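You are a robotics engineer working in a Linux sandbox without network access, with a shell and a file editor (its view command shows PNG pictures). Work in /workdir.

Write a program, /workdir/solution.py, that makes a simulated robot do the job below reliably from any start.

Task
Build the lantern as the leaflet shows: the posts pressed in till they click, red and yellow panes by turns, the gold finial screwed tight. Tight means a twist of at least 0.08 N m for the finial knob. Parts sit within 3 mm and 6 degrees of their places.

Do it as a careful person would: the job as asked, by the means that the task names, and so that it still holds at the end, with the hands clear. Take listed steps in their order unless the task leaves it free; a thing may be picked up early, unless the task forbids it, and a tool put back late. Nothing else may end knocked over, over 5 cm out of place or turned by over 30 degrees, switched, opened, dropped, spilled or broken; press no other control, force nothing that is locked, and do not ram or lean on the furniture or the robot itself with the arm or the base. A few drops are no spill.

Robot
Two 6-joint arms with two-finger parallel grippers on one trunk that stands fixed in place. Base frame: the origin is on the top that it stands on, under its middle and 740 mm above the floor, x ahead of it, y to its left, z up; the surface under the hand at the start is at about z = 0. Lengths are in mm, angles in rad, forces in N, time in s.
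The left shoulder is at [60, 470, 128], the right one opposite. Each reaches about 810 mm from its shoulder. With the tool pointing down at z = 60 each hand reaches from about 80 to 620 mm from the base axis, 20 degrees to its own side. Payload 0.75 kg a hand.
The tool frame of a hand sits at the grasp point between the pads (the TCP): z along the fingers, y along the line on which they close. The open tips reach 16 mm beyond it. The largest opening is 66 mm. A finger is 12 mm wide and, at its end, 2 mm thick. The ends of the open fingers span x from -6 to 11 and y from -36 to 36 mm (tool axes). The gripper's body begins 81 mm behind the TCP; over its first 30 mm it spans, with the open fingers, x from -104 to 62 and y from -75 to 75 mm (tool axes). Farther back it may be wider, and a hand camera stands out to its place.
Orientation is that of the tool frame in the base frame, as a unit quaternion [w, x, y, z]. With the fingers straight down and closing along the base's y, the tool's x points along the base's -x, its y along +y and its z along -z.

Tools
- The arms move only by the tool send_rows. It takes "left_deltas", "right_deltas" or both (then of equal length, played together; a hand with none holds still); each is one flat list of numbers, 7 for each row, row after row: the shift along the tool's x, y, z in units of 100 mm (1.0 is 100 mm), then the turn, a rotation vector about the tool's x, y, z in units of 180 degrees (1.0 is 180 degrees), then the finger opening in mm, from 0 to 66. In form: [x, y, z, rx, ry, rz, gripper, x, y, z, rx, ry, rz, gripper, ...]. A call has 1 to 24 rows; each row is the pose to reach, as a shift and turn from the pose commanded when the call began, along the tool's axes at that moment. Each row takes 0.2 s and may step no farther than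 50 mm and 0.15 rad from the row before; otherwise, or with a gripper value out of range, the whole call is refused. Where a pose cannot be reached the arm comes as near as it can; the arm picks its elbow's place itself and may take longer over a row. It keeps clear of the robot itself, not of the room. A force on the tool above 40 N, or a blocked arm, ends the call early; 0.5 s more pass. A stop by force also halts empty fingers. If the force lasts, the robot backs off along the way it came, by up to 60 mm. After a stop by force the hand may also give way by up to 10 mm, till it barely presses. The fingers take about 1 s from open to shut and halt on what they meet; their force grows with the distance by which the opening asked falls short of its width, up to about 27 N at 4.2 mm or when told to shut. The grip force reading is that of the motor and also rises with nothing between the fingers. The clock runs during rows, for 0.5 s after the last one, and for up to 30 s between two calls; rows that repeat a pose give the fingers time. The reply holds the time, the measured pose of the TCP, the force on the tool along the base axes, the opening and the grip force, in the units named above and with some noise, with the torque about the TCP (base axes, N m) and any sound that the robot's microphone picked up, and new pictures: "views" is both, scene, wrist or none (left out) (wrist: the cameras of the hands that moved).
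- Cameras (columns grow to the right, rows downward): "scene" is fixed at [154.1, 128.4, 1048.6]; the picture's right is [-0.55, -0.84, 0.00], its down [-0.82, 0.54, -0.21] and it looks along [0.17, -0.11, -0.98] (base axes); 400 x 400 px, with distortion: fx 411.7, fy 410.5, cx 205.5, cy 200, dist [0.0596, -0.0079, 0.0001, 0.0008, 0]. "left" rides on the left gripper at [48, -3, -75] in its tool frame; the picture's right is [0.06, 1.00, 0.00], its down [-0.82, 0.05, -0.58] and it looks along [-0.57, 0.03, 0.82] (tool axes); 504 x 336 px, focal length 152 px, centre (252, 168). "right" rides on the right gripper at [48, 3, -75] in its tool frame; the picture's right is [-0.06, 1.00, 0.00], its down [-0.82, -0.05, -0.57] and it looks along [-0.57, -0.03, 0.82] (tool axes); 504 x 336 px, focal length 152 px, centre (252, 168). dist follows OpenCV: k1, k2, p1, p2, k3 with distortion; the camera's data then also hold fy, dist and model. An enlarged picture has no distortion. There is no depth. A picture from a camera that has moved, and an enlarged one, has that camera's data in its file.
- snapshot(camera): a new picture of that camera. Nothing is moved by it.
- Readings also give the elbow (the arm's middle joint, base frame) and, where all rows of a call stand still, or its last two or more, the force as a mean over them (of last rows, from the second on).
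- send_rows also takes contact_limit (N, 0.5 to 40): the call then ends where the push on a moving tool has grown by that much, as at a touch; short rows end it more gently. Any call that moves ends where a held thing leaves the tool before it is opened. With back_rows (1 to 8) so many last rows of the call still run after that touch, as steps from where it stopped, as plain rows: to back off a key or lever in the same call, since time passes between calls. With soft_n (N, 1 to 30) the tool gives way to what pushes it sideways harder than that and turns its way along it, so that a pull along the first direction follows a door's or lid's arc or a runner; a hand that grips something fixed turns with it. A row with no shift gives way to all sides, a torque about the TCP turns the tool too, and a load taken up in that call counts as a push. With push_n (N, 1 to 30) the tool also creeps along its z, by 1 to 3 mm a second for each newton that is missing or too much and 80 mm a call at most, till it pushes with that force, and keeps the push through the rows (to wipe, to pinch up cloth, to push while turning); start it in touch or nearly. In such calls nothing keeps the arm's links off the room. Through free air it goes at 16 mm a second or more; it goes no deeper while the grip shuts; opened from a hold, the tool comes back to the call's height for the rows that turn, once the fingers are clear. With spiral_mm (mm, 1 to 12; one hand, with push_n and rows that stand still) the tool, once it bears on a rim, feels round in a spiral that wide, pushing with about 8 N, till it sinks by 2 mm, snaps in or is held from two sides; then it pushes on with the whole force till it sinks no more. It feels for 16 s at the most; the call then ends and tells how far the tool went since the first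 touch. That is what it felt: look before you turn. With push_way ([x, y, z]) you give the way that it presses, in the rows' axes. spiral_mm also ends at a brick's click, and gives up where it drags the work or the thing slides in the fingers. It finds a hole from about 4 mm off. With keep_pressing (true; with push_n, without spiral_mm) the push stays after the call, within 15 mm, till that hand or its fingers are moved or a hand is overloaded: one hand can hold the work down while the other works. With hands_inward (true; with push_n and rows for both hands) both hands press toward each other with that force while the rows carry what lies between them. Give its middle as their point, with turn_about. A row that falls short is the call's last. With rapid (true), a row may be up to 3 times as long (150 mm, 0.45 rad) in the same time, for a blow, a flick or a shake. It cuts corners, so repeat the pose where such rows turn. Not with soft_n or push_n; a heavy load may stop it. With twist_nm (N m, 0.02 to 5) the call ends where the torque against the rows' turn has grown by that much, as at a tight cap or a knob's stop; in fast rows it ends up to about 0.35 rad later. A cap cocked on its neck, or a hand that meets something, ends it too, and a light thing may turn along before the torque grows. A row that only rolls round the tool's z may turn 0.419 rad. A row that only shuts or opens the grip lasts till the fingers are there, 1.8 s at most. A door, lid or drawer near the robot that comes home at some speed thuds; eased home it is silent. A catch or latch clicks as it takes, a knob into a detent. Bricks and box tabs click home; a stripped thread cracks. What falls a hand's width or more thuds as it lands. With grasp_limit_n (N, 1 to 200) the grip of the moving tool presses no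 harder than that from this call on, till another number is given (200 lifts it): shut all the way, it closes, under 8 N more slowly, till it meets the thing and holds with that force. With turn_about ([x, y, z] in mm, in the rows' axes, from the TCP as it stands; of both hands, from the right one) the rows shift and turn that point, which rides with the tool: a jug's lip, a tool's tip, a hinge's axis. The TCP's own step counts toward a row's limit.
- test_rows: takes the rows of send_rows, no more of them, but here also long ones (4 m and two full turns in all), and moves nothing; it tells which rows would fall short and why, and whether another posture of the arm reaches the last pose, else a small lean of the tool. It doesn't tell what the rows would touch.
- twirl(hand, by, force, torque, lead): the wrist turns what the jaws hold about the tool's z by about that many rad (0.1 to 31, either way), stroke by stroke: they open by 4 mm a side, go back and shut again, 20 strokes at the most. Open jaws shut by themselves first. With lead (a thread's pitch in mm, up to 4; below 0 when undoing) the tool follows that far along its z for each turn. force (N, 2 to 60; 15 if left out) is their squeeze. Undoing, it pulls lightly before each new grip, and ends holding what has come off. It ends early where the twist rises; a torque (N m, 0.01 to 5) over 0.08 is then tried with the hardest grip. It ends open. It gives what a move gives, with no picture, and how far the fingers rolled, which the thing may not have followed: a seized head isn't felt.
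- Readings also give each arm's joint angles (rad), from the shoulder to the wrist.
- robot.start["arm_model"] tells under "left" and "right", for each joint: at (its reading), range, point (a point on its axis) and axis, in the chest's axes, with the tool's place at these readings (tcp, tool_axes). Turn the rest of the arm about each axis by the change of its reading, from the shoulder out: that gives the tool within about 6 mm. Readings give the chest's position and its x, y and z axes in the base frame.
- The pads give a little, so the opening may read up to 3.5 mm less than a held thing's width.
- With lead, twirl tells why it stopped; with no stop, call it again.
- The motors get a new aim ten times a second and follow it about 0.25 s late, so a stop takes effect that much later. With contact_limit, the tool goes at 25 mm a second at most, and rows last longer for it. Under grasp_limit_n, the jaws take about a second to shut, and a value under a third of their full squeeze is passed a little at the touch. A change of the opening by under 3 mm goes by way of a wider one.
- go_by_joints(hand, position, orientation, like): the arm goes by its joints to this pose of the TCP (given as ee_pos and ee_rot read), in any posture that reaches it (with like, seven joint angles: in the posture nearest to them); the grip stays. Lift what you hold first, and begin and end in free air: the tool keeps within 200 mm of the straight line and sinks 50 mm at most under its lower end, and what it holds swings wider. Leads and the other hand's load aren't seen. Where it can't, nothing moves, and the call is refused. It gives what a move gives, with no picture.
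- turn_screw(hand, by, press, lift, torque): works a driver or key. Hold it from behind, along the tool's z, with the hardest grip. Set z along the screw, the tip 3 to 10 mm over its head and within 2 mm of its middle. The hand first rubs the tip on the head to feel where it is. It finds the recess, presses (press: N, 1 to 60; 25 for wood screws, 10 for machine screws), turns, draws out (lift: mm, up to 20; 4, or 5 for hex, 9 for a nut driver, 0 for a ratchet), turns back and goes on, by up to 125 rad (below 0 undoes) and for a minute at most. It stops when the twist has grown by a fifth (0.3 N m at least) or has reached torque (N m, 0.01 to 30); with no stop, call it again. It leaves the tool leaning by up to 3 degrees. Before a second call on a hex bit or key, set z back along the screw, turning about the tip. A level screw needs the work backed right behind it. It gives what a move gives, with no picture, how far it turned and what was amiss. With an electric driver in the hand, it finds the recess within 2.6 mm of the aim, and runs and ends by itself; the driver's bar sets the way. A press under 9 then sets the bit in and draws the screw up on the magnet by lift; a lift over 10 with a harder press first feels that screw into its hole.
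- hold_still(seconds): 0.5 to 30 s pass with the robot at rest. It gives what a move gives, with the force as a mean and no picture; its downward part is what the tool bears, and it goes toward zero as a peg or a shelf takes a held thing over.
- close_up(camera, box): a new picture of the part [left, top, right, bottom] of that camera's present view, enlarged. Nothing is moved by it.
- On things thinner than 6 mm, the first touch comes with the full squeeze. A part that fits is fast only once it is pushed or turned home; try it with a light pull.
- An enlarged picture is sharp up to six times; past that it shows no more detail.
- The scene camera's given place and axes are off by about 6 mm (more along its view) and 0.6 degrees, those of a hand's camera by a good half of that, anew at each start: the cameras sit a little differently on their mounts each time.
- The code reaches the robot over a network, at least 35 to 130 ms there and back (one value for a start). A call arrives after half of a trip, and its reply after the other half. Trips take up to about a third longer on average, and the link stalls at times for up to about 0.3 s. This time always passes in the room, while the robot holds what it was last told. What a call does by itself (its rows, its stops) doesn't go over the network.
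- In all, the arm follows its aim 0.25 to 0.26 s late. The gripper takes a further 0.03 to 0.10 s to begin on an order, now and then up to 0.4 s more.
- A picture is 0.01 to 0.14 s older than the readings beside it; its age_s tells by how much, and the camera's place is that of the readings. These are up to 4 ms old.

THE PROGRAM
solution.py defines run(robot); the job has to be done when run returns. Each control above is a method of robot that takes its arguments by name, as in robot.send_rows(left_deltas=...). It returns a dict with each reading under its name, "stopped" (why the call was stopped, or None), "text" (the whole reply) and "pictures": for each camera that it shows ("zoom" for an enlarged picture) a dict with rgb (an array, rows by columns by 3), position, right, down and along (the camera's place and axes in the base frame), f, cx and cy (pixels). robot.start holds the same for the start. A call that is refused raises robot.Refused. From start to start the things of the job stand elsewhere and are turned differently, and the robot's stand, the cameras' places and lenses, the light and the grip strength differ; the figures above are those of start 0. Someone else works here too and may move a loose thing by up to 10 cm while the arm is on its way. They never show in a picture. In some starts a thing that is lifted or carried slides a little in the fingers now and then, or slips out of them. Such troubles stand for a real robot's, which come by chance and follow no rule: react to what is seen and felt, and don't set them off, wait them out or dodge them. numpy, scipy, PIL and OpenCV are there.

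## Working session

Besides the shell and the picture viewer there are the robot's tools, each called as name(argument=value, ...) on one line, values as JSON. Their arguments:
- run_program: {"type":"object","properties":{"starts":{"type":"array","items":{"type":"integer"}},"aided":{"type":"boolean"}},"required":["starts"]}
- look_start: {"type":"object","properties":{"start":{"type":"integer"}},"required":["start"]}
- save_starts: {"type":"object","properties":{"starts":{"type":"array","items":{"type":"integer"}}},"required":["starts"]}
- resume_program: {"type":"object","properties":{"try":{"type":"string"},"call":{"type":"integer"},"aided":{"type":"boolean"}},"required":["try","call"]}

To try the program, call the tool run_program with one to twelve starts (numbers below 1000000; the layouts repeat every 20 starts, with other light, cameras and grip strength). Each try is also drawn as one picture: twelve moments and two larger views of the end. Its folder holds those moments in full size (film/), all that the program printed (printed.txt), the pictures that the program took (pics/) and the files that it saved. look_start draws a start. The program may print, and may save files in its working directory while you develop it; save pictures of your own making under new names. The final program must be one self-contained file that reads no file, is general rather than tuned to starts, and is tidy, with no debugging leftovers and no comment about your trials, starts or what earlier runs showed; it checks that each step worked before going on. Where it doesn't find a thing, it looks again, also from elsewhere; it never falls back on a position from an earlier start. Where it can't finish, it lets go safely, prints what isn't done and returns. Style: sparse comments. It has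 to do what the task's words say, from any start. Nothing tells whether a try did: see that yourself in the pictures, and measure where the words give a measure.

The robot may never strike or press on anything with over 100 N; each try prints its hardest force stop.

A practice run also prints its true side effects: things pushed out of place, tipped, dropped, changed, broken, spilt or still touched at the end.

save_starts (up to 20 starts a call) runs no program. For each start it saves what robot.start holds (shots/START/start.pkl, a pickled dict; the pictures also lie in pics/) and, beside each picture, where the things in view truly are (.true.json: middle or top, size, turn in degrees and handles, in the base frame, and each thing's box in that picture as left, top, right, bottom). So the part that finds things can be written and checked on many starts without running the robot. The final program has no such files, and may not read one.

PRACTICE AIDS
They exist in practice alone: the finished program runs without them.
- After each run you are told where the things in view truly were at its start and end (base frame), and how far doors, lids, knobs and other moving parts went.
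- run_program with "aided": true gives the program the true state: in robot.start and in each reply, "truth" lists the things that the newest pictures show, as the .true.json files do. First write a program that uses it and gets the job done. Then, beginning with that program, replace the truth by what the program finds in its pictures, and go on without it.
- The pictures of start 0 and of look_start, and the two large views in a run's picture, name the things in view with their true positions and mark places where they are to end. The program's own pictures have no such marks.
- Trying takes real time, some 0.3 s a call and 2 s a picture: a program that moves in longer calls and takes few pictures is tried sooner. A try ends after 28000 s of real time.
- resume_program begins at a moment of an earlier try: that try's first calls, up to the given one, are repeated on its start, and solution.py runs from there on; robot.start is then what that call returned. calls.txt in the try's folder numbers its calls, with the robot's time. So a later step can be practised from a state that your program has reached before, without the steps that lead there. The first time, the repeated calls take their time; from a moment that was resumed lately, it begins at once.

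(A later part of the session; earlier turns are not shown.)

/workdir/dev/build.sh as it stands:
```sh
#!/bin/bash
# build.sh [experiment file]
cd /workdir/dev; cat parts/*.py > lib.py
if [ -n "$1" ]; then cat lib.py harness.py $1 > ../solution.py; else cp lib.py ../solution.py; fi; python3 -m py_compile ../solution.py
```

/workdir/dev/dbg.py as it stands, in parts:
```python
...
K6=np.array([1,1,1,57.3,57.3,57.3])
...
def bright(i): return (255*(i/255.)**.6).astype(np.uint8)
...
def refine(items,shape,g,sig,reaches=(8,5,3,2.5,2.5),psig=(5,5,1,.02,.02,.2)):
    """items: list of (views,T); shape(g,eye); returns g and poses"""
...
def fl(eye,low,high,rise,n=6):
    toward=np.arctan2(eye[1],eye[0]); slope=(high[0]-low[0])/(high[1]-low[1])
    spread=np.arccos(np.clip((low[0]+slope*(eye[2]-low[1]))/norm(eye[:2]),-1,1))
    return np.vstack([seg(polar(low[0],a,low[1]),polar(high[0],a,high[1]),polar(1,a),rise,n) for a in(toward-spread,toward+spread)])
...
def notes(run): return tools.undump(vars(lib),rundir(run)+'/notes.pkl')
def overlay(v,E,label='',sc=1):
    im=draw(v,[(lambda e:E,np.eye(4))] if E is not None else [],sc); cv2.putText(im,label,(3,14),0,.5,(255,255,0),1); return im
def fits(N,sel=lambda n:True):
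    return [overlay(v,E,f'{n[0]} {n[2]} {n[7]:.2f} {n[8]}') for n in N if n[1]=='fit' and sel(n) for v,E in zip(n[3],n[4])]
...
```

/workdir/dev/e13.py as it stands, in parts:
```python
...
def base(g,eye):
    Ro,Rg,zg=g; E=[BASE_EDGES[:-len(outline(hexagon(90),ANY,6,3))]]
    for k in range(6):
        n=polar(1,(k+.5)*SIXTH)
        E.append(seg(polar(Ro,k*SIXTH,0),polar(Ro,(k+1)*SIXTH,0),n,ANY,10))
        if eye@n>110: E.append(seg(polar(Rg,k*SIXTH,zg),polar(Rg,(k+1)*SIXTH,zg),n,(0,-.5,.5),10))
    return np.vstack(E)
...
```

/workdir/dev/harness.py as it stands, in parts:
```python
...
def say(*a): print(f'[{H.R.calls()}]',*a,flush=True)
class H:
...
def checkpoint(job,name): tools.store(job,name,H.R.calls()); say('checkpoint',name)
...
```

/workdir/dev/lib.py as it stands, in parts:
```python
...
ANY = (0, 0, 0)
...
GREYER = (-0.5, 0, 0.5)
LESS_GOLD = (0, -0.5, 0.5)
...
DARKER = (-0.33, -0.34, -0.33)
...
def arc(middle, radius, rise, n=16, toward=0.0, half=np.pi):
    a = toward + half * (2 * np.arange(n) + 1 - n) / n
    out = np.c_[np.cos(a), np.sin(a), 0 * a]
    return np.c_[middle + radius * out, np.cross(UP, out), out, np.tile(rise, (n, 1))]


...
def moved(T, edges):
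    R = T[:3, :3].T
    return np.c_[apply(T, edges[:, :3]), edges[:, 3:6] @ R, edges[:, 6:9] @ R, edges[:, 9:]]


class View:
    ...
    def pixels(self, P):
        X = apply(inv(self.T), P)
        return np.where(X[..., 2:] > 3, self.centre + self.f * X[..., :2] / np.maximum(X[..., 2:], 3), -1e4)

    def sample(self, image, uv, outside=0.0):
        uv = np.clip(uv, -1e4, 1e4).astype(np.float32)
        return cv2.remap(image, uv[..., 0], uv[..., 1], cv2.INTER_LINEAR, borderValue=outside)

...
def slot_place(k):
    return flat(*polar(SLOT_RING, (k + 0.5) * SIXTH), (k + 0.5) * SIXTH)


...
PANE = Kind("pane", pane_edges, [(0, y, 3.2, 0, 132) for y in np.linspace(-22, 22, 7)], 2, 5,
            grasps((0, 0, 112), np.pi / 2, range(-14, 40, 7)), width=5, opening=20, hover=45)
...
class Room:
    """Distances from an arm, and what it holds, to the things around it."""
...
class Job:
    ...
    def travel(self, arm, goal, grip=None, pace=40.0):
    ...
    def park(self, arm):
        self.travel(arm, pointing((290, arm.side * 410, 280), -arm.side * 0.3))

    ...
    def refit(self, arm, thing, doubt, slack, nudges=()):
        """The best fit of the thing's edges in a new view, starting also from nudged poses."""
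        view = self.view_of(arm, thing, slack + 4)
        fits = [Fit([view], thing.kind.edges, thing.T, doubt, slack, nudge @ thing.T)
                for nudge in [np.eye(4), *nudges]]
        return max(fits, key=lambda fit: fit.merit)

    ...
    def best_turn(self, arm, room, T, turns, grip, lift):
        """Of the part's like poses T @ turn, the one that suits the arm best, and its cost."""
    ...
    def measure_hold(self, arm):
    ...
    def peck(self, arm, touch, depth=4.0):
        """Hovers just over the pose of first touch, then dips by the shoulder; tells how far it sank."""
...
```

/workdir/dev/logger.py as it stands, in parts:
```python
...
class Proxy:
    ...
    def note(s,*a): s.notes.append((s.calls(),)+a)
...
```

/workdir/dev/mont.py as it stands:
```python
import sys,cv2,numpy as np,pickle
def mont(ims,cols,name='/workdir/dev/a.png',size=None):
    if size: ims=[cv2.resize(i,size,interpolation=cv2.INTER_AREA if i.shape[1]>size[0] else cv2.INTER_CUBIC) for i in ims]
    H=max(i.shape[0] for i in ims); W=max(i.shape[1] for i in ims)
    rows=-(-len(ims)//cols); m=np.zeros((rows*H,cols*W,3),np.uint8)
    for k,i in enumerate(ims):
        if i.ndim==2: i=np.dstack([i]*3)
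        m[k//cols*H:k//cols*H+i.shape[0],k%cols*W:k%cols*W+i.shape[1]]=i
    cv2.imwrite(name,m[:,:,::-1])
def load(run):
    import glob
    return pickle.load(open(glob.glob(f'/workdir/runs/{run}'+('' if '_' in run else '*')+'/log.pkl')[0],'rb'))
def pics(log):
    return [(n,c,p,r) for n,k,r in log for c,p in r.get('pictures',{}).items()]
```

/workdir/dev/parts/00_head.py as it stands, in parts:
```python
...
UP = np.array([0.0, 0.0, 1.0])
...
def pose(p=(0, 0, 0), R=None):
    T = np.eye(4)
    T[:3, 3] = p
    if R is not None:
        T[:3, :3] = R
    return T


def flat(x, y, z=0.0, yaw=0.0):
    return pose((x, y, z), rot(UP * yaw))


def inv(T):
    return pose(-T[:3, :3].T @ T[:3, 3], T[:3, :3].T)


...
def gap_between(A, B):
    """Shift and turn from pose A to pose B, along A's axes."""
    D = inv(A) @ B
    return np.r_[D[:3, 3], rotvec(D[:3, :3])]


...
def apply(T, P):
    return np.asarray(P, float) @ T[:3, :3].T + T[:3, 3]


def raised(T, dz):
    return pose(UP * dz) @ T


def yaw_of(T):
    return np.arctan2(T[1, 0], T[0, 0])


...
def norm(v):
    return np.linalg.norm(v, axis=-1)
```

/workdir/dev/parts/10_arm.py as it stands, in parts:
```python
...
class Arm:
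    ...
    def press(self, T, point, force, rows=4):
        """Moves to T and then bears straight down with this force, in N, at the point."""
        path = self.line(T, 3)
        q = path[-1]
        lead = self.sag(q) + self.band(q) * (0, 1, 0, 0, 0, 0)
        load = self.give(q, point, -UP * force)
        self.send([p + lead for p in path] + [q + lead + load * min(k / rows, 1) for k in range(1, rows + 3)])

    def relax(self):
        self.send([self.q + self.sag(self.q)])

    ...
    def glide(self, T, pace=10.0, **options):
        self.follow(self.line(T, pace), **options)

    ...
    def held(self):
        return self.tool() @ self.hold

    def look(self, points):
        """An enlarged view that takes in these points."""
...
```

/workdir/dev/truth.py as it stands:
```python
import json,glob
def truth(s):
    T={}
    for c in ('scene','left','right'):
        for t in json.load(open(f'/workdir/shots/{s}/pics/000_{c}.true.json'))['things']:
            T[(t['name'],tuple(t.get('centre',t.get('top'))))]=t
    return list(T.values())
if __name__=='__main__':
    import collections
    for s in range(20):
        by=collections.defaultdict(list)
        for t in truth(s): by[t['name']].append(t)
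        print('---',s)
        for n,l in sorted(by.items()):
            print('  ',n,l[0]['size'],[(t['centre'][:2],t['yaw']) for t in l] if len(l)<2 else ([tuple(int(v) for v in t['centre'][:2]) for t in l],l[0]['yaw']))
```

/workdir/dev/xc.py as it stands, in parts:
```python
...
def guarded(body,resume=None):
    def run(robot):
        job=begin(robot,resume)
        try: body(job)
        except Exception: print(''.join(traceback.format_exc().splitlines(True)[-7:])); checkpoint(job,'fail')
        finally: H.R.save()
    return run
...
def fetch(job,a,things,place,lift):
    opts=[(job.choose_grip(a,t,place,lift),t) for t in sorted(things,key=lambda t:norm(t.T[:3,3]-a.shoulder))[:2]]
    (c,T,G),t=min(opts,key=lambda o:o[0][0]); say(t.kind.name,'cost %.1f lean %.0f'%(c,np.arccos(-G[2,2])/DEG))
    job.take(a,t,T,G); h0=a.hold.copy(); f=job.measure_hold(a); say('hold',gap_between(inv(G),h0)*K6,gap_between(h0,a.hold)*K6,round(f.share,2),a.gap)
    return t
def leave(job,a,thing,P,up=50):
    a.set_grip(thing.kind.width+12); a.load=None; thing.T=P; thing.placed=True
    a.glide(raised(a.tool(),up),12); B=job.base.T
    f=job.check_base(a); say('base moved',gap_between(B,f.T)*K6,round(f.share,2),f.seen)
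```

```bash
cd /workdir/dev; cat > t1.py <<'E'
from dbg import *
N=notes('016')
ims=fits(N,lambda n:n[2]=='pane_edges')
ims+=[bright(n[3].rgb) for n in N if n[1]=='side']
mont(ims,3)
E
python3 t1.py
```

```text
(no output)
```

View /workdir/dev/a.png

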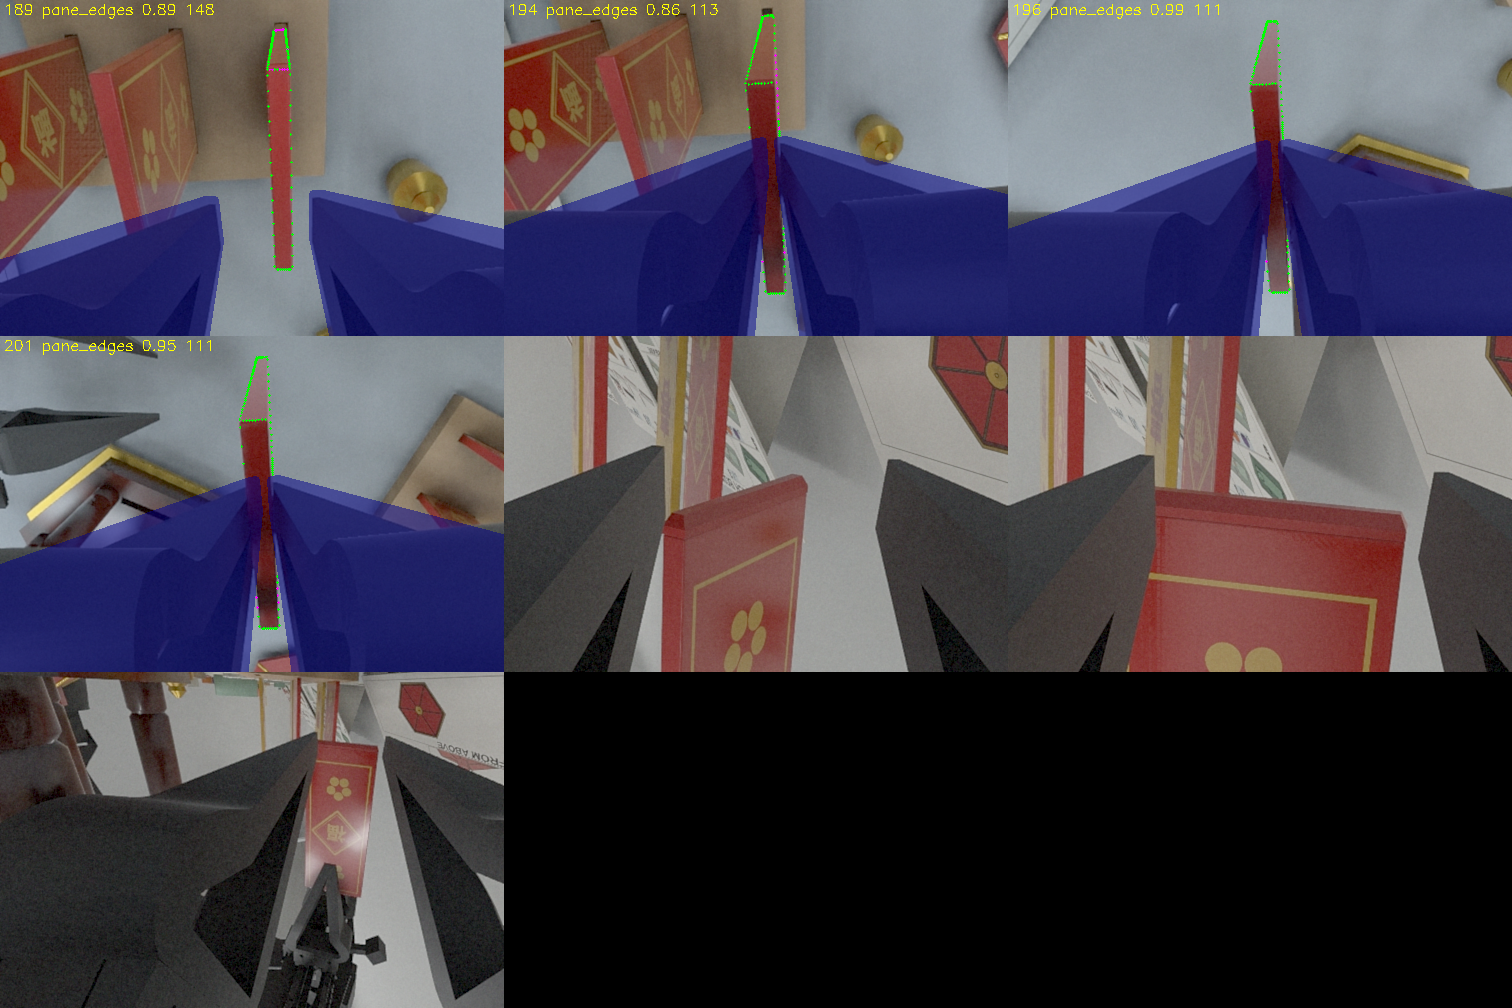

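```bash
cd /workdir/dev; cat > t1.py <<'E'
from dbg import *
N=notes('016')
S=[n for n in N if n[1]=='side']
F=[n for n in N if n[1]=='fit' and n[2]=='pane_edges']
def plane(v,T,a0,a1,z0,z1,sc=10,axis=1,off=2.5):
    a=np.arange(a0,a1,1/sc); z=np.arange(z1,z0,-1/sc); P=np.zeros((len(z),len(a),3)); P[...,axis]=a; P[...,2]=z[:,None]; P[...,1-axis]=off
    im=bright(v.sample(v.rgb,v.pixels(apply(T,P))))
    for k,zz in enumerate(z):
        if abs(zz-5*round(zz/5))<.5/sc: im[k,::5]=(0,255,255)
    for k,aa in enumerate(a):
        if abs(aa-5*round(aa/5))<.5/sc: im[::5,k]=(0,255,255)
    return im
T1=F[2][6]; T2=F[3][6]
e=apply(inv(T1),S[0][3].T[:3,3]); print(e); 
ims=[plane(S[0][3],T1,-10,10,-5,20,20,0,25*np.sign(e[1])),plane(S[1][3],T2,-30,30,-5,20,16)]
print(F[0][6][:3,3],F[0][6][:3,2]*57.3,F[2][6][:3,3],F[2][6][:3,2]*57.3)
mont(ims,2)
E
python3 t1.py
cat > b9.py <<'E'
def body(job):
    a,b=job.arms
    t=b.load
    order=sorted(range(6),key=lambda k:-norm((job.base.T@slot_place(k))[:3,3]-b.shoulder))
    for n,k in enumerate(order):
        place=raised(job.base.T@slot_place(k),-10)
        if n: t=fetch(job,b,[t for t in job.things if t.colour==('red','yellow')[(k-order[0])%2] and not t.placed],place,15)
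        room=Room(b,[x for x in job.things if x is not t],17)
        P,c=job.best_turn(b,room,place,PANE.turns,inv(b.hold),20)
        out=place[:3,0]
        for d in (20,-20):
            over=pose(out*d+UP*22)@P@inv(b.hold)
            try: job.travel(b,over); break
            except Trouble as e: say(d,e)
        else: return
        B=job.base.T
        h0=b.hold.copy(); f=job.measure_hold(b); say('hold',gap_between(h0,b.hold)*K6,round(f.share,2))
        f=job.refit(b,job.base,(1,1,.7,.004,.004,.004),2.5); say('base',gap_between(B,f.T)*K6,round(f.share,2),f.seen)
        P=f.T@inv(B)@P; tip=lambda: (gap_between(raised(P,10),b.held())*K6).round(1)
        b.glide(raised(P,18)@inv(b.hold),4); say('between',tip())
        if n<2: H.R.note('side','between',b.look(apply(P,[(0,0,0),(0,0,50),(10,-40,10),(-10,40,10)])),P)
        for j in range(10):
            d=job.peck(b,raised(P,10)); say('peck',job.hovered.round(1),tip())
            if d>2: break
        else: return
        for F in(1,3): b.press(raised(P,-2)@inv(b.hold),b.hold[:3,3],F); say('press',F,tip(),b.heard)
        b.relax()
        leave(job,b,t,P)
    job.park(b); checkpoint(job,'panes')
run=guarded(body,'/workdir/runs/016_start0/cp_pane.pkl')
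E
cat xc.py b9.py > x9.py; ./build.sh x9.py
```

```text
[ 73.7  128.52 -34.4 ]
[ 389.41 -265.28    2.12] [ 1.26 -0.28 57.29] [ 440.97 -110.02   63.46] [ 0.1  -0.13 57.3 ]
```

View /workdir/dev/a.png

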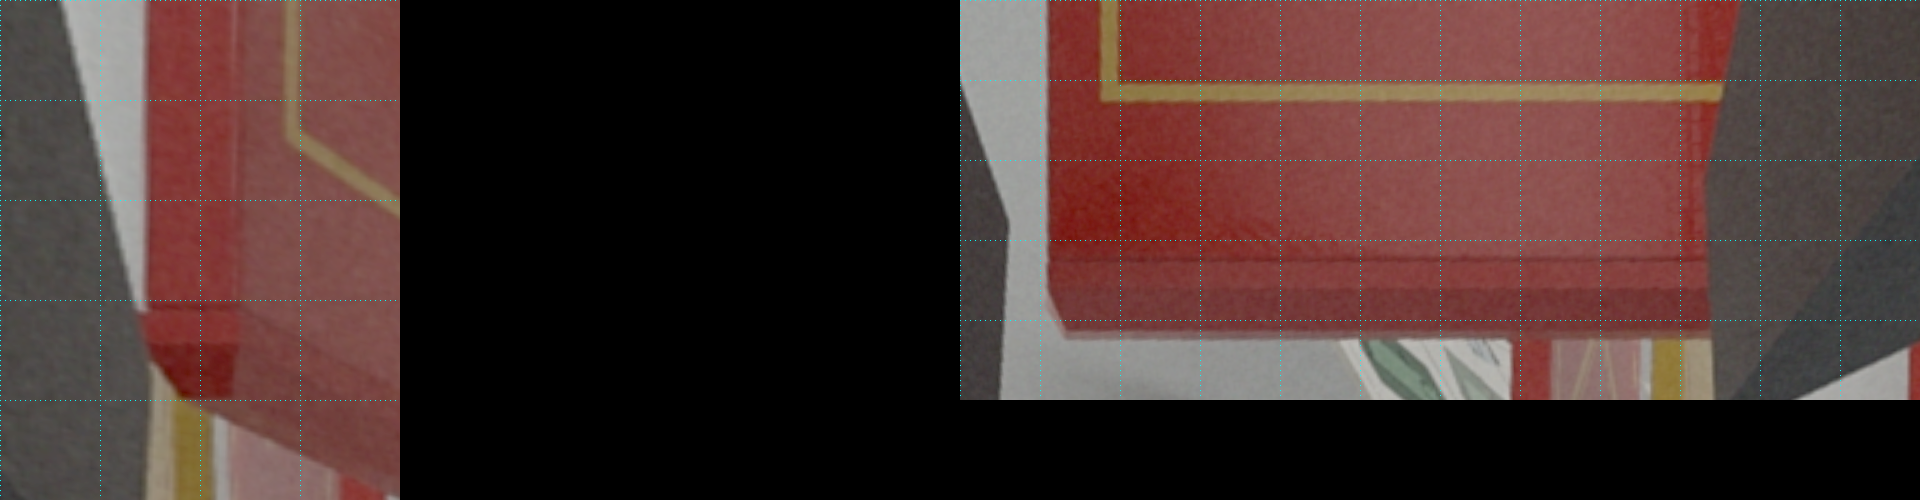

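resume_program(try="016_start0", call=149)

```text
start 0: the program ran to its end; ended at 324 s after 20 calls; force stops 0; side effects: none; picture: runs/017_start0/film.png
truly, at the start (base frame, mm): electric candle middle [451.0, -21.0, 36.0], turned -78.0 degrees; red pane middle [397.0, -265.0, 71.0], turned -86.0 degrees; red pane middle [438.0, -262.0, 71.0], turned -86.0 degrees; yellow pane middle [443.0, -342.0, 71.0], turned -86.0 degrees; red pane middle [483.0, -260.0, 71.0], turned -86.0 degrees; yellow pane middle [488.0, -339.0, 71.0], turned -86.0 degrees; lantern frame middle [191.0, 188.0, 7.0], turned -35.0 degrees; lantern roof middle [187.0, -296.0, 35.0], turned 13.0 degrees; lantern post middle [404.0, 239.0, 79.0], turned 110.0 degrees; lantern post middle [422.0, 190.0, 79.0], turned 110.0 degrees; lantern post middle [440.0, 142.0, 79.0], turned 110.0 degrees; lantern post middle [453.0, 257.0, 79.0], turned 110.0 degrees; lantern post middle [471.0, 208.0, 79.0], turned 110.0 degrees; lantern post middle [489.0, 160.0, 79.0], turned 110.0 degrees; finial knob middle [326.0, -220.0, 22.0], turned 84.0 degrees; post holder middle [447.0, 199.0, 9.0], turned -70.0 degrees
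truly, at the end (base frame, mm): electric candle middle [285.0, -71.0, 54.0], turned -106.0 degrees; red pane middle [397.0, -265.0, 71.0], turned -86.0 degrees; yellow pane middle [399.0, -345.0, 71.0], turned -86.0 degrees; red pane middle [438.0, -262.0, 71.0], turned -86.0 degrees; yellow pane middle [443.0, -342.0, 71.0], turned -86.0 degrees; red pane middle [483.0, -260.0, 71.0], turned -86.0 degrees; yellow pane middle [488.0, -339.0, 71.0], turned -86.0 degrees; lantern frame middle [191.0, 188.0, 7.0], turned -35.0 degrees; lantern roof middle [187.0, -296.0, 35.0], turned 13.0 degrees; lantern post middle [285.0, -138.0, 92.0], turned 75.0 degrees; lantern post middle [344.0, -104.0, 92.0], turned 90.0 degrees; lantern post middle [344.0, -36.0, 92.0], turned 90.0 degrees; lantern post middle [226.0, -104.0, 92.0], turned 60.0 degrees; lantern post middle [471.0, 208.0, 79.0], turned 110.0 degrees; lantern post middle [489.0, 160.0, 79.0], turned 110.0 degrees; finial knob middle [326.0, -220.0, 22.0], turned 84.0 degrees
[194] 20 no free way for the right arm
[199] hold [-0.33 -3.03  1.24 -1.17  0.36  0.23] 0.04
[200] base [ 0.36 -0.33  0.14 -0.01  0.03  0.04] 0.96 140
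[201] between [ 0.1  0.3  9.3  0.   0.  -0.1]
[205] peck [0.8 1.1 6.3] [-1.8 -0.4 -2.7 -0.1  1.3 -0.1]
[206] press 1 [ -2.2   0.3 -22.7   0.1   1.3  -0.1] 
[207] press 3 [ -2.   -0.2 -24.   -0.    1.3  -0.1] 
[212] base moved [ 0.25 -0.27  0.04  0.01 -0.04 -0.02] 0.99 147
[212] pane cost 0.6 lean 0
            ~~~~~^^^^^^^^^^^^^^^^^^^^^^^^^^^^^^^^^^^^^^^^^^^^^^^^^^^^^^^^^^^^^^^^^^^^^^^^^^^^^^^^^^^^^^^^^^^^^^^^^^^^^^^
  File "solution.py", line 1136, in fetch
    job.take(a,t,T,G); h0=a.hold.copy(); f=job.measure_hold(a); say('hold',gap_between(inv(G),h0)*K6,gap_between(h0,a.hold)*K6,round(f.share,2),a.gap)
    ~~~~~~~~^^^^^^^^^
  File "solution.py", line 1002, in take
    raise Trouble(f"the {kind.name} is not where it was")
<run_path>.Trouble: the pane is not where it was

[214] checkpoint fail
real time 80 calls 214
```

resume_program(try="016_start0", call=194)

```text
start 0: the program ran to its end; ended at 393 s after 17 calls; force stops 0; side effects: none; picture: runs/018_start0/film.png
truly, at the start (base frame, mm): electric candle middle [451.0, -21.0, 36.0], turned -78.0 degrees; red pane middle [397.0, -265.0, 71.0], turned -86.0 degrees; red pane middle [438.0, -262.0, 71.0], turned -86.0 degrees; yellow pane middle [443.0, -342.0, 71.0], turned -86.0 degrees; red pane middle [483.0, -260.0, 71.0], turned -86.0 degrees; yellow pane middle [488.0, -339.0, 71.0], turned -86.0 degrees; lantern frame middle [191.0, 188.0, 7.0], turned -35.0 degrees; lantern roof middle [187.0, -296.0, 35.0], turned 13.0 degrees; lantern post middle [404.0, 239.0, 79.0], turned 110.0 degrees; lantern post middle [422.0, 190.0, 79.0], turned 110.0 degrees; lantern post middle [440.0, 142.0, 79.0], turned 110.0 degrees; lantern post middle [453.0, 257.0, 79.0],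 turned 110.0 degrees; lantern post middle [471.0, 208.0, 79.0], turned 110.0 degrees; lantern post middle [489.0, 160.0, 79.0], turned 110.0 degrees; finial knob middle [326.0, -220.0, 22.0], turned 84.0 degrees; post holder middle [447.0, 199.0, 9.0], turned -70.0 degrees
truly, at the end (base frame, mm): electric candle middle [285.0, -71.0, 54.0], turned -106.0 degrees; red pane middle [315.0, -17.0, 84.0], turned -30.0 degrees; yellow pane middle [399.0, -345.0, 71.0], turned -86.0 degrees; red pane middle [438.0, -262.0, 71.0], turned -86.0 degrees; yellow pane middle [443.0, -342.0, 71.0], turned -86.0 degrees; red pane middle [483.0, -260.0, 71.0], turned -86.0 degrees; yellow pane middle [488.0, -339.0, 71.0], turned -86.0 degrees; lantern frame middle [191.0, 188.0, 7.0], turned -35.0 degrees; lantern roof middle [187.0, -296.0, 35.0], turned 13.0 degrees; lantern post middle [285.0, -138.0, 92.0], turned 75.0 degrees; lantern post middle [344.0, -104.0, 92.0], turned 90.0 degrees; lantern post middle [344.0, -36.0, 92.0], turned 90.0 degrees; lantern post middle [226.0, -104.0, 92.0], turned 60.0 degrees; lantern post middle [285.0, -2.0, 92.0], turned 90.0 degrees; lantern post middle [226.0, -36.0, 92.0], turned 75.0 degrees; finial knob middle [326.0, -220.0, 22.0], turned 84.0 degrees
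[194] 20 no free way for the right arm
[197] hold [-0.27 -1.12  0.85 -0.13 -0.01 -0.23] 0.51
[198] base [-0.38 -1.5   0.34 -0.07  0.07  0.15] 0.97 141
[199] between [0.2 0.4 8.3 0.2 0.2 0. ]
[202] peck [0.7 0.8 6.4] [-1.2 -1.  -4.5 -0.   1.4 -0.2]
[203] press 1 [  1.9  -0.6 -12.8  -0.   -0.1  -0.3] 
[204] press 3 [  0.3  -0.4 -12.7  -0.    0.1  -0.2] 
[209] base moved [ 0.27 -0.67  0.1   0.02 -0.04  0.02] 1.0 146
[209] pane cost 0.6 lean 0
            ~~~~~^^^^^^^^^^^^^^^^^^^^^^^^^^^^^^^^^^^^^^^^^^^^^^^^^^^^^^^^^^^^^^^^^^^^^^^^^^^^^^^^^^^^^^^^^^^^^^^^^^^^^^^
  File "solution.py", line 1136, in fetch
    job.take(a,t,T,G); h0=a.hold.copy(); f=job.measure_hold(a); say('hold',gap_between(inv(G),h0)*K6,gap_between(h0,a.hold)*K6,round(f.share,2),a.gap)
    ~~~~~~~~^^^^^^^^^
  File "solution.py", line 1002, in take
    raise Trouble(f"the {kind.name} is not where it was")
<run_path>.Trouble: the pane is not where it was

[211] checkpoint fail
real time 90 calls 211
```

```bash
cd /workdir/dev; cat > t1.py <<'E'
from dbg import *
ims=fits(notes('017'),lambda n:n[2]=='pane_edges')[-1:]
N=notes('018')
ims+=fits(N)[:11]
mont(ims,3)
E
python3 t1.py
```

```text
(no output)
```

View /workdir/dev/a.png

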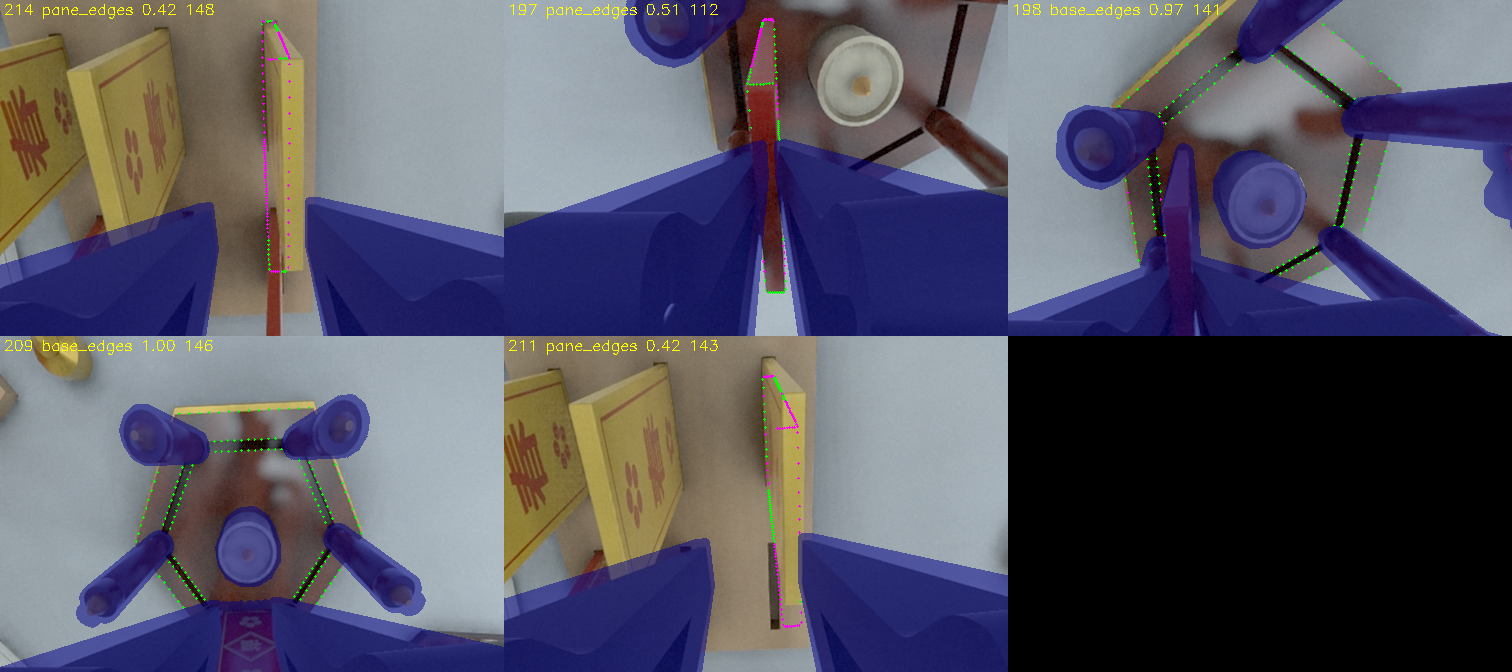

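```bash
cd /workdir/dev; cat > t3.py <<'E'
from dbg import *
N=notes('016')
F=[n for n in N if n[1]=='fit' and n[2]=='post_edges']
rest=[n for n in F if n[6][2,3]<10]; held=[n for n in F if n[6][2,3]>20]
def shape(g,eye):
    near=np.arctan2(eye[1],eye[0]); z0,z1,z2,z3,z4,r,rp,rt,zc=g
    return np.vstack([fl(eye,(r,30),(r,116),ANY,14),fl(eye,(r,123),(r,z3),ANY,4),arc((0,0,z0),r,ANY,9,near,1.2),arc((0,0,z1),r,DARKER,9,near,1.2),arc((0,0,z2),r,DARKER,9,near,1.2),arc((0,0,z3),r,ANY,16,near,2.4),
      arc((0,0,z3),rp,LESS_GOLD,6,near,1.2),fl(eye,(rp,z3),(rp,zc),LESS_GOLD,3),fl(eye,(rp,zc),(rt,z4),LESS_GOLD,5),arc((0,0,z4),rt,LESS_GOLD,3,near+np.pi,1.)])
g0=np.array([10,26.5,121.2,134,146,7.5,3.95,1.3,139])
for n in rest: print(n[6][:3,3],n[6][:3,2]*57.3)
g,T=refine([(n[3],n[6]) for n in rest+held[::2]],shape,g0,[2,2,2,2,1e-3,1e-3,.3,.3,2],(3,2.5,2.5),psig=(3,3,3,.02,.02,1e-3)); print(g); print(np.array([np.r_[t[:3,3],t[:2,2]*57.3] for t in T]))
g,T=refine([(n[3],flat(*n[6][:2,3],6,yaw_of(n[6]))) for n in rest],shape,g0+(1,1,0,0,0,0,0,0,0),[2,2,2,2,2,.3,.3,.3,2],(6,3,2.5,2.5),psig=(3,3,.01,1e-4,1e-4,1e-3)); print(g); print(np.array([t[:3,3] for t in T]))
F=[n for n in N+notes('015') if n[1]=='fit' and n[2]=='candle_edges']
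mont([overlay(n[3][0],n[4][0]) for n in F],3)
E
python3 t3.py
```

```text
[400.   237.07   4.56] [ 0.1   0.29 57.3 ]
[418.04 187.94   4.31] [ 0.11  0.27 57.3 ]
[448.82 255.32   3.72] [ 0.19  0.06 57.3 ]
[435.8  139.51   3.97] [ 0.18  0.09 57.3 ]
[484.93 157.66   3.57] [ 0.11  0.09 57.3 ]
[466.96 206.39   3.86] [ 0.1   0.08 57.3 ]
[  5.46  22.4  120.75 133.31 146.     7.5    3.81   1.32 138.6 ]
[[400.76 235.92   4.64  -0.04   0.68]
 [419.23 187.02   4.55  -0.29   0.58]
 [450.09 254.8    3.55  -0.2    0.23]
 [436.79 138.66   3.79  -0.13   0.37]
 [485.73 157.     3.39  -0.13   0.3 ]
 [467.73 205.8    3.7   -0.13   0.27]
 [403.46 234.24  39.46  -0.74   1.13]
 [421.41 186.24  40.24  -0.49   0.66]
 [450.37 254.35  38.48  -0.56   0.32]
 [437.71 138.9   39.16  -0.5    0.68]
 [488.07 155.95  40.07  -0.31   0.89]
 [470.63 205.89  39.62  -0.73   0.22]]
[ 10.66  26.6  120.77 132.91 145.45   7.32   3.68   1.23 138.3 ]
[[399.7  238.29   6.  ]
 [417.64 189.03   6.  ]
 [448.04 255.92   6.  ]
 [435.41 140.33   6.  ]
 [484.4  158.44   6.  ]
 [466.52 207.07   6.  ]]
```

View /workdir/dev/a.png

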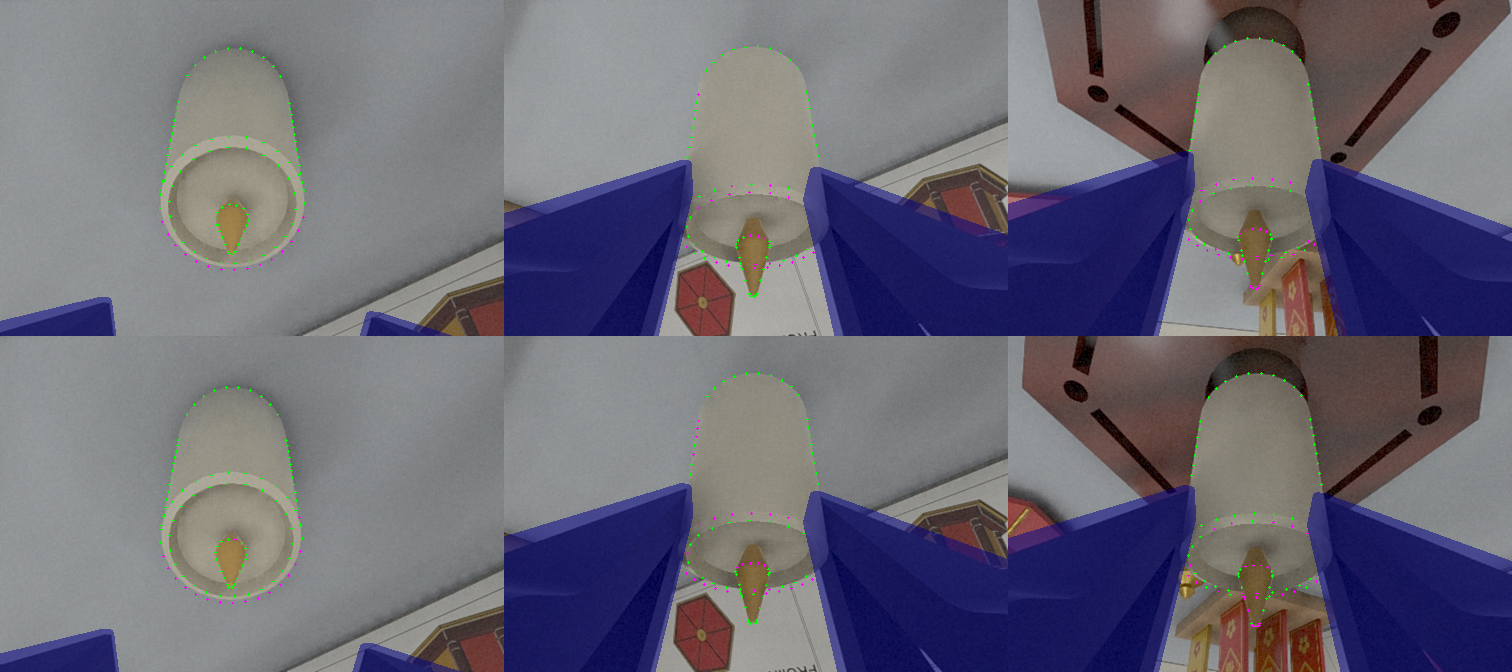

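```bash
cd /workdir/dev; cat > t3.py <<'E'
from dbg import *
F=[n for n in notes('016')+notes('015') if n[1]=='fit' and n[2]=='candle_edges']
def shape(g,eye):
    near=np.arctan2(eye[1],eye[0]); r,h,ri,rf,zf,rt,zt,z0=g
    return np.vstack([fl(eye,(r,3),(r,h),ANY,14),arc((0,0,h),r,ANY,30),arc((0,0,h),ri,ANY,24),arc((0,0,z0),r,ANY,10,near,1.),fl(eye,(rf,zf),(rt,zt),GREYER,6),arc((0,0,zt),rt,GREYER,3,near+np.pi,1.)])
for h in(54,55,56):
  g,T=refine([(n[3],n[6] if n[6][2,3]>5 else flat(*n[6][:2,3],0,yaw_of(n[6]))) for n in F],shape,[18.8,h,16.4,4.2,59,.8,72,0],[.3,2,.5,1,1e-3,.3,1,1e-3],(4,3,2.5,2.5),psig=(3,3,1,.004,.004,1e-3)); print(g,np.array([np.r_[t[:3,3],t[:2,2]*57.3] for t in T])[:3].ravel())
mont([overlay(n[3][0],moved(t,shape(g,apply(inv(t),n[3][0].T[:3,3])))) for n,t in zip(F[:3],T)],3)
E
python3 t3.py
```

```text
[19.18 53.8  17.59  4.13 59.    0.85 70.9   0.  ] [446.96 -23.38  -0.54   0.04   0.09 448.01 -23.91  35.6   -0.1    0.37 280.09 -72.65  48.81   0.09  -0.49]
[19.18 54.69 17.09  4.1  59.    0.9  70.79  0.  ] [446.97 -23.39  -0.57   0.01   0.11 447.98 -23.89  35.8   -0.23   0.5  280.08 -72.62  48.77   0.25  -0.88]
[19.21 54.54 17.15  4.07 59.    0.89 70.63  0.  ] [447.01 -23.43  -0.67   0.1    0.03 447.95 -23.88  35.85  -0.01   0.3  280.05 -72.5   48.68   0.62  -2.  ]
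```

View /workdir/dev/a.png

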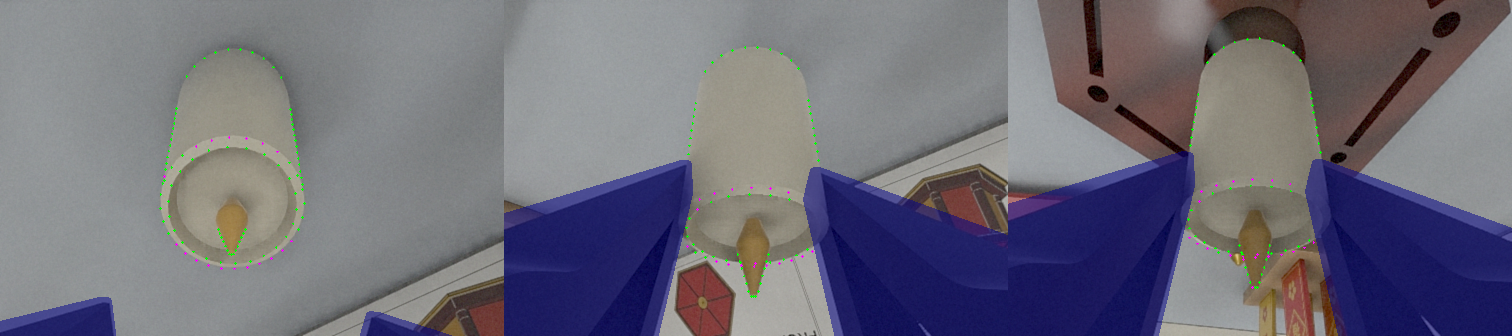

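```bash
cd /workdir/dev; sed -i 's/for h in(54,55,56)/for h in(51,52.5,52)/; s/\[18.8,h,16.4,4.2,59,.8,72,0\]/[19.1,h,16.4,4.1,59,.85,71,0]/' t3.py; python3 t3.py
```

```text
[19.17 50.92 15.06  4.15 59.    0.87 71.12  0.  ] [446.96 -23.37  -0.43  -0.14   0.24 448.05 -24.02  35.68  -0.75   1.05 280.11 -72.68  48.68   0.14  -0.64]
[19.16 53.56 16.66  4.14 59.    0.8  70.99  0.  ] [446.91 -23.33  -0.33   0.07   0.07 447.99 -23.92  35.79  -0.51   0.78 280.1  -72.67  48.71   0.09  -0.5 ]
[19.19 52.32 16.49  4.06 59.    0.81 70.61  0.  ] [447.   -23.42  -1.05   0.46  -0.34 447.8  -23.85  36.4   -0.72   1.06 280.06 -72.58  48.94   0.19  -0.77]
```

View /workdir/dev/a.png

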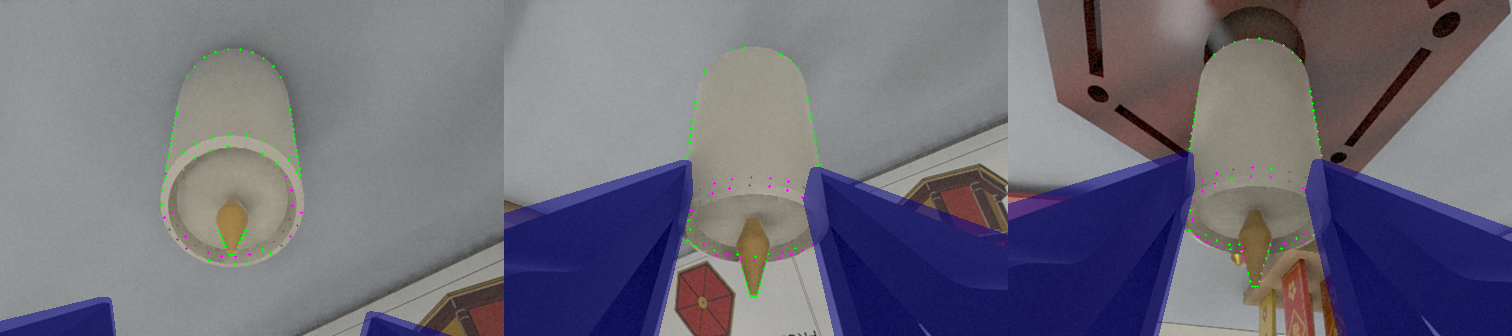

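```bash
cd /workdir/dev; cat > t4.py <<'E'
from dbg import *
F=[n for n in notes('016') if n[1]=='fit' and n[2]=='candle_edges']
ims=[]
for z in(52,53.5,55,56.5):
  for n in F[:2]:
    v=n[3][0]; T=n[6]; g=np.arange(-24,24,1/8); P=np.stack([*np.meshgrid(g,g),z+0*g[None]+0*g[:,None]],-1)
    im=bright(v.sample(v.rgb,v.pixels(apply(T,P)))); im=np.clip((im.astype(float)-110)*3,0,255).astype(np.uint8)
    for r in(16,19):
        for a in np.arange(0,6.28,.1): cv2.circle(im,(int(192+8*r*np.cos(a)),int(192+8*r*np.sin(a))),1,(255,0,0),-1)
    ims.append(im)
mont(ims[::2]+ims[1::2],4)
E
python3 t4.py
```

```text
(no output)
```

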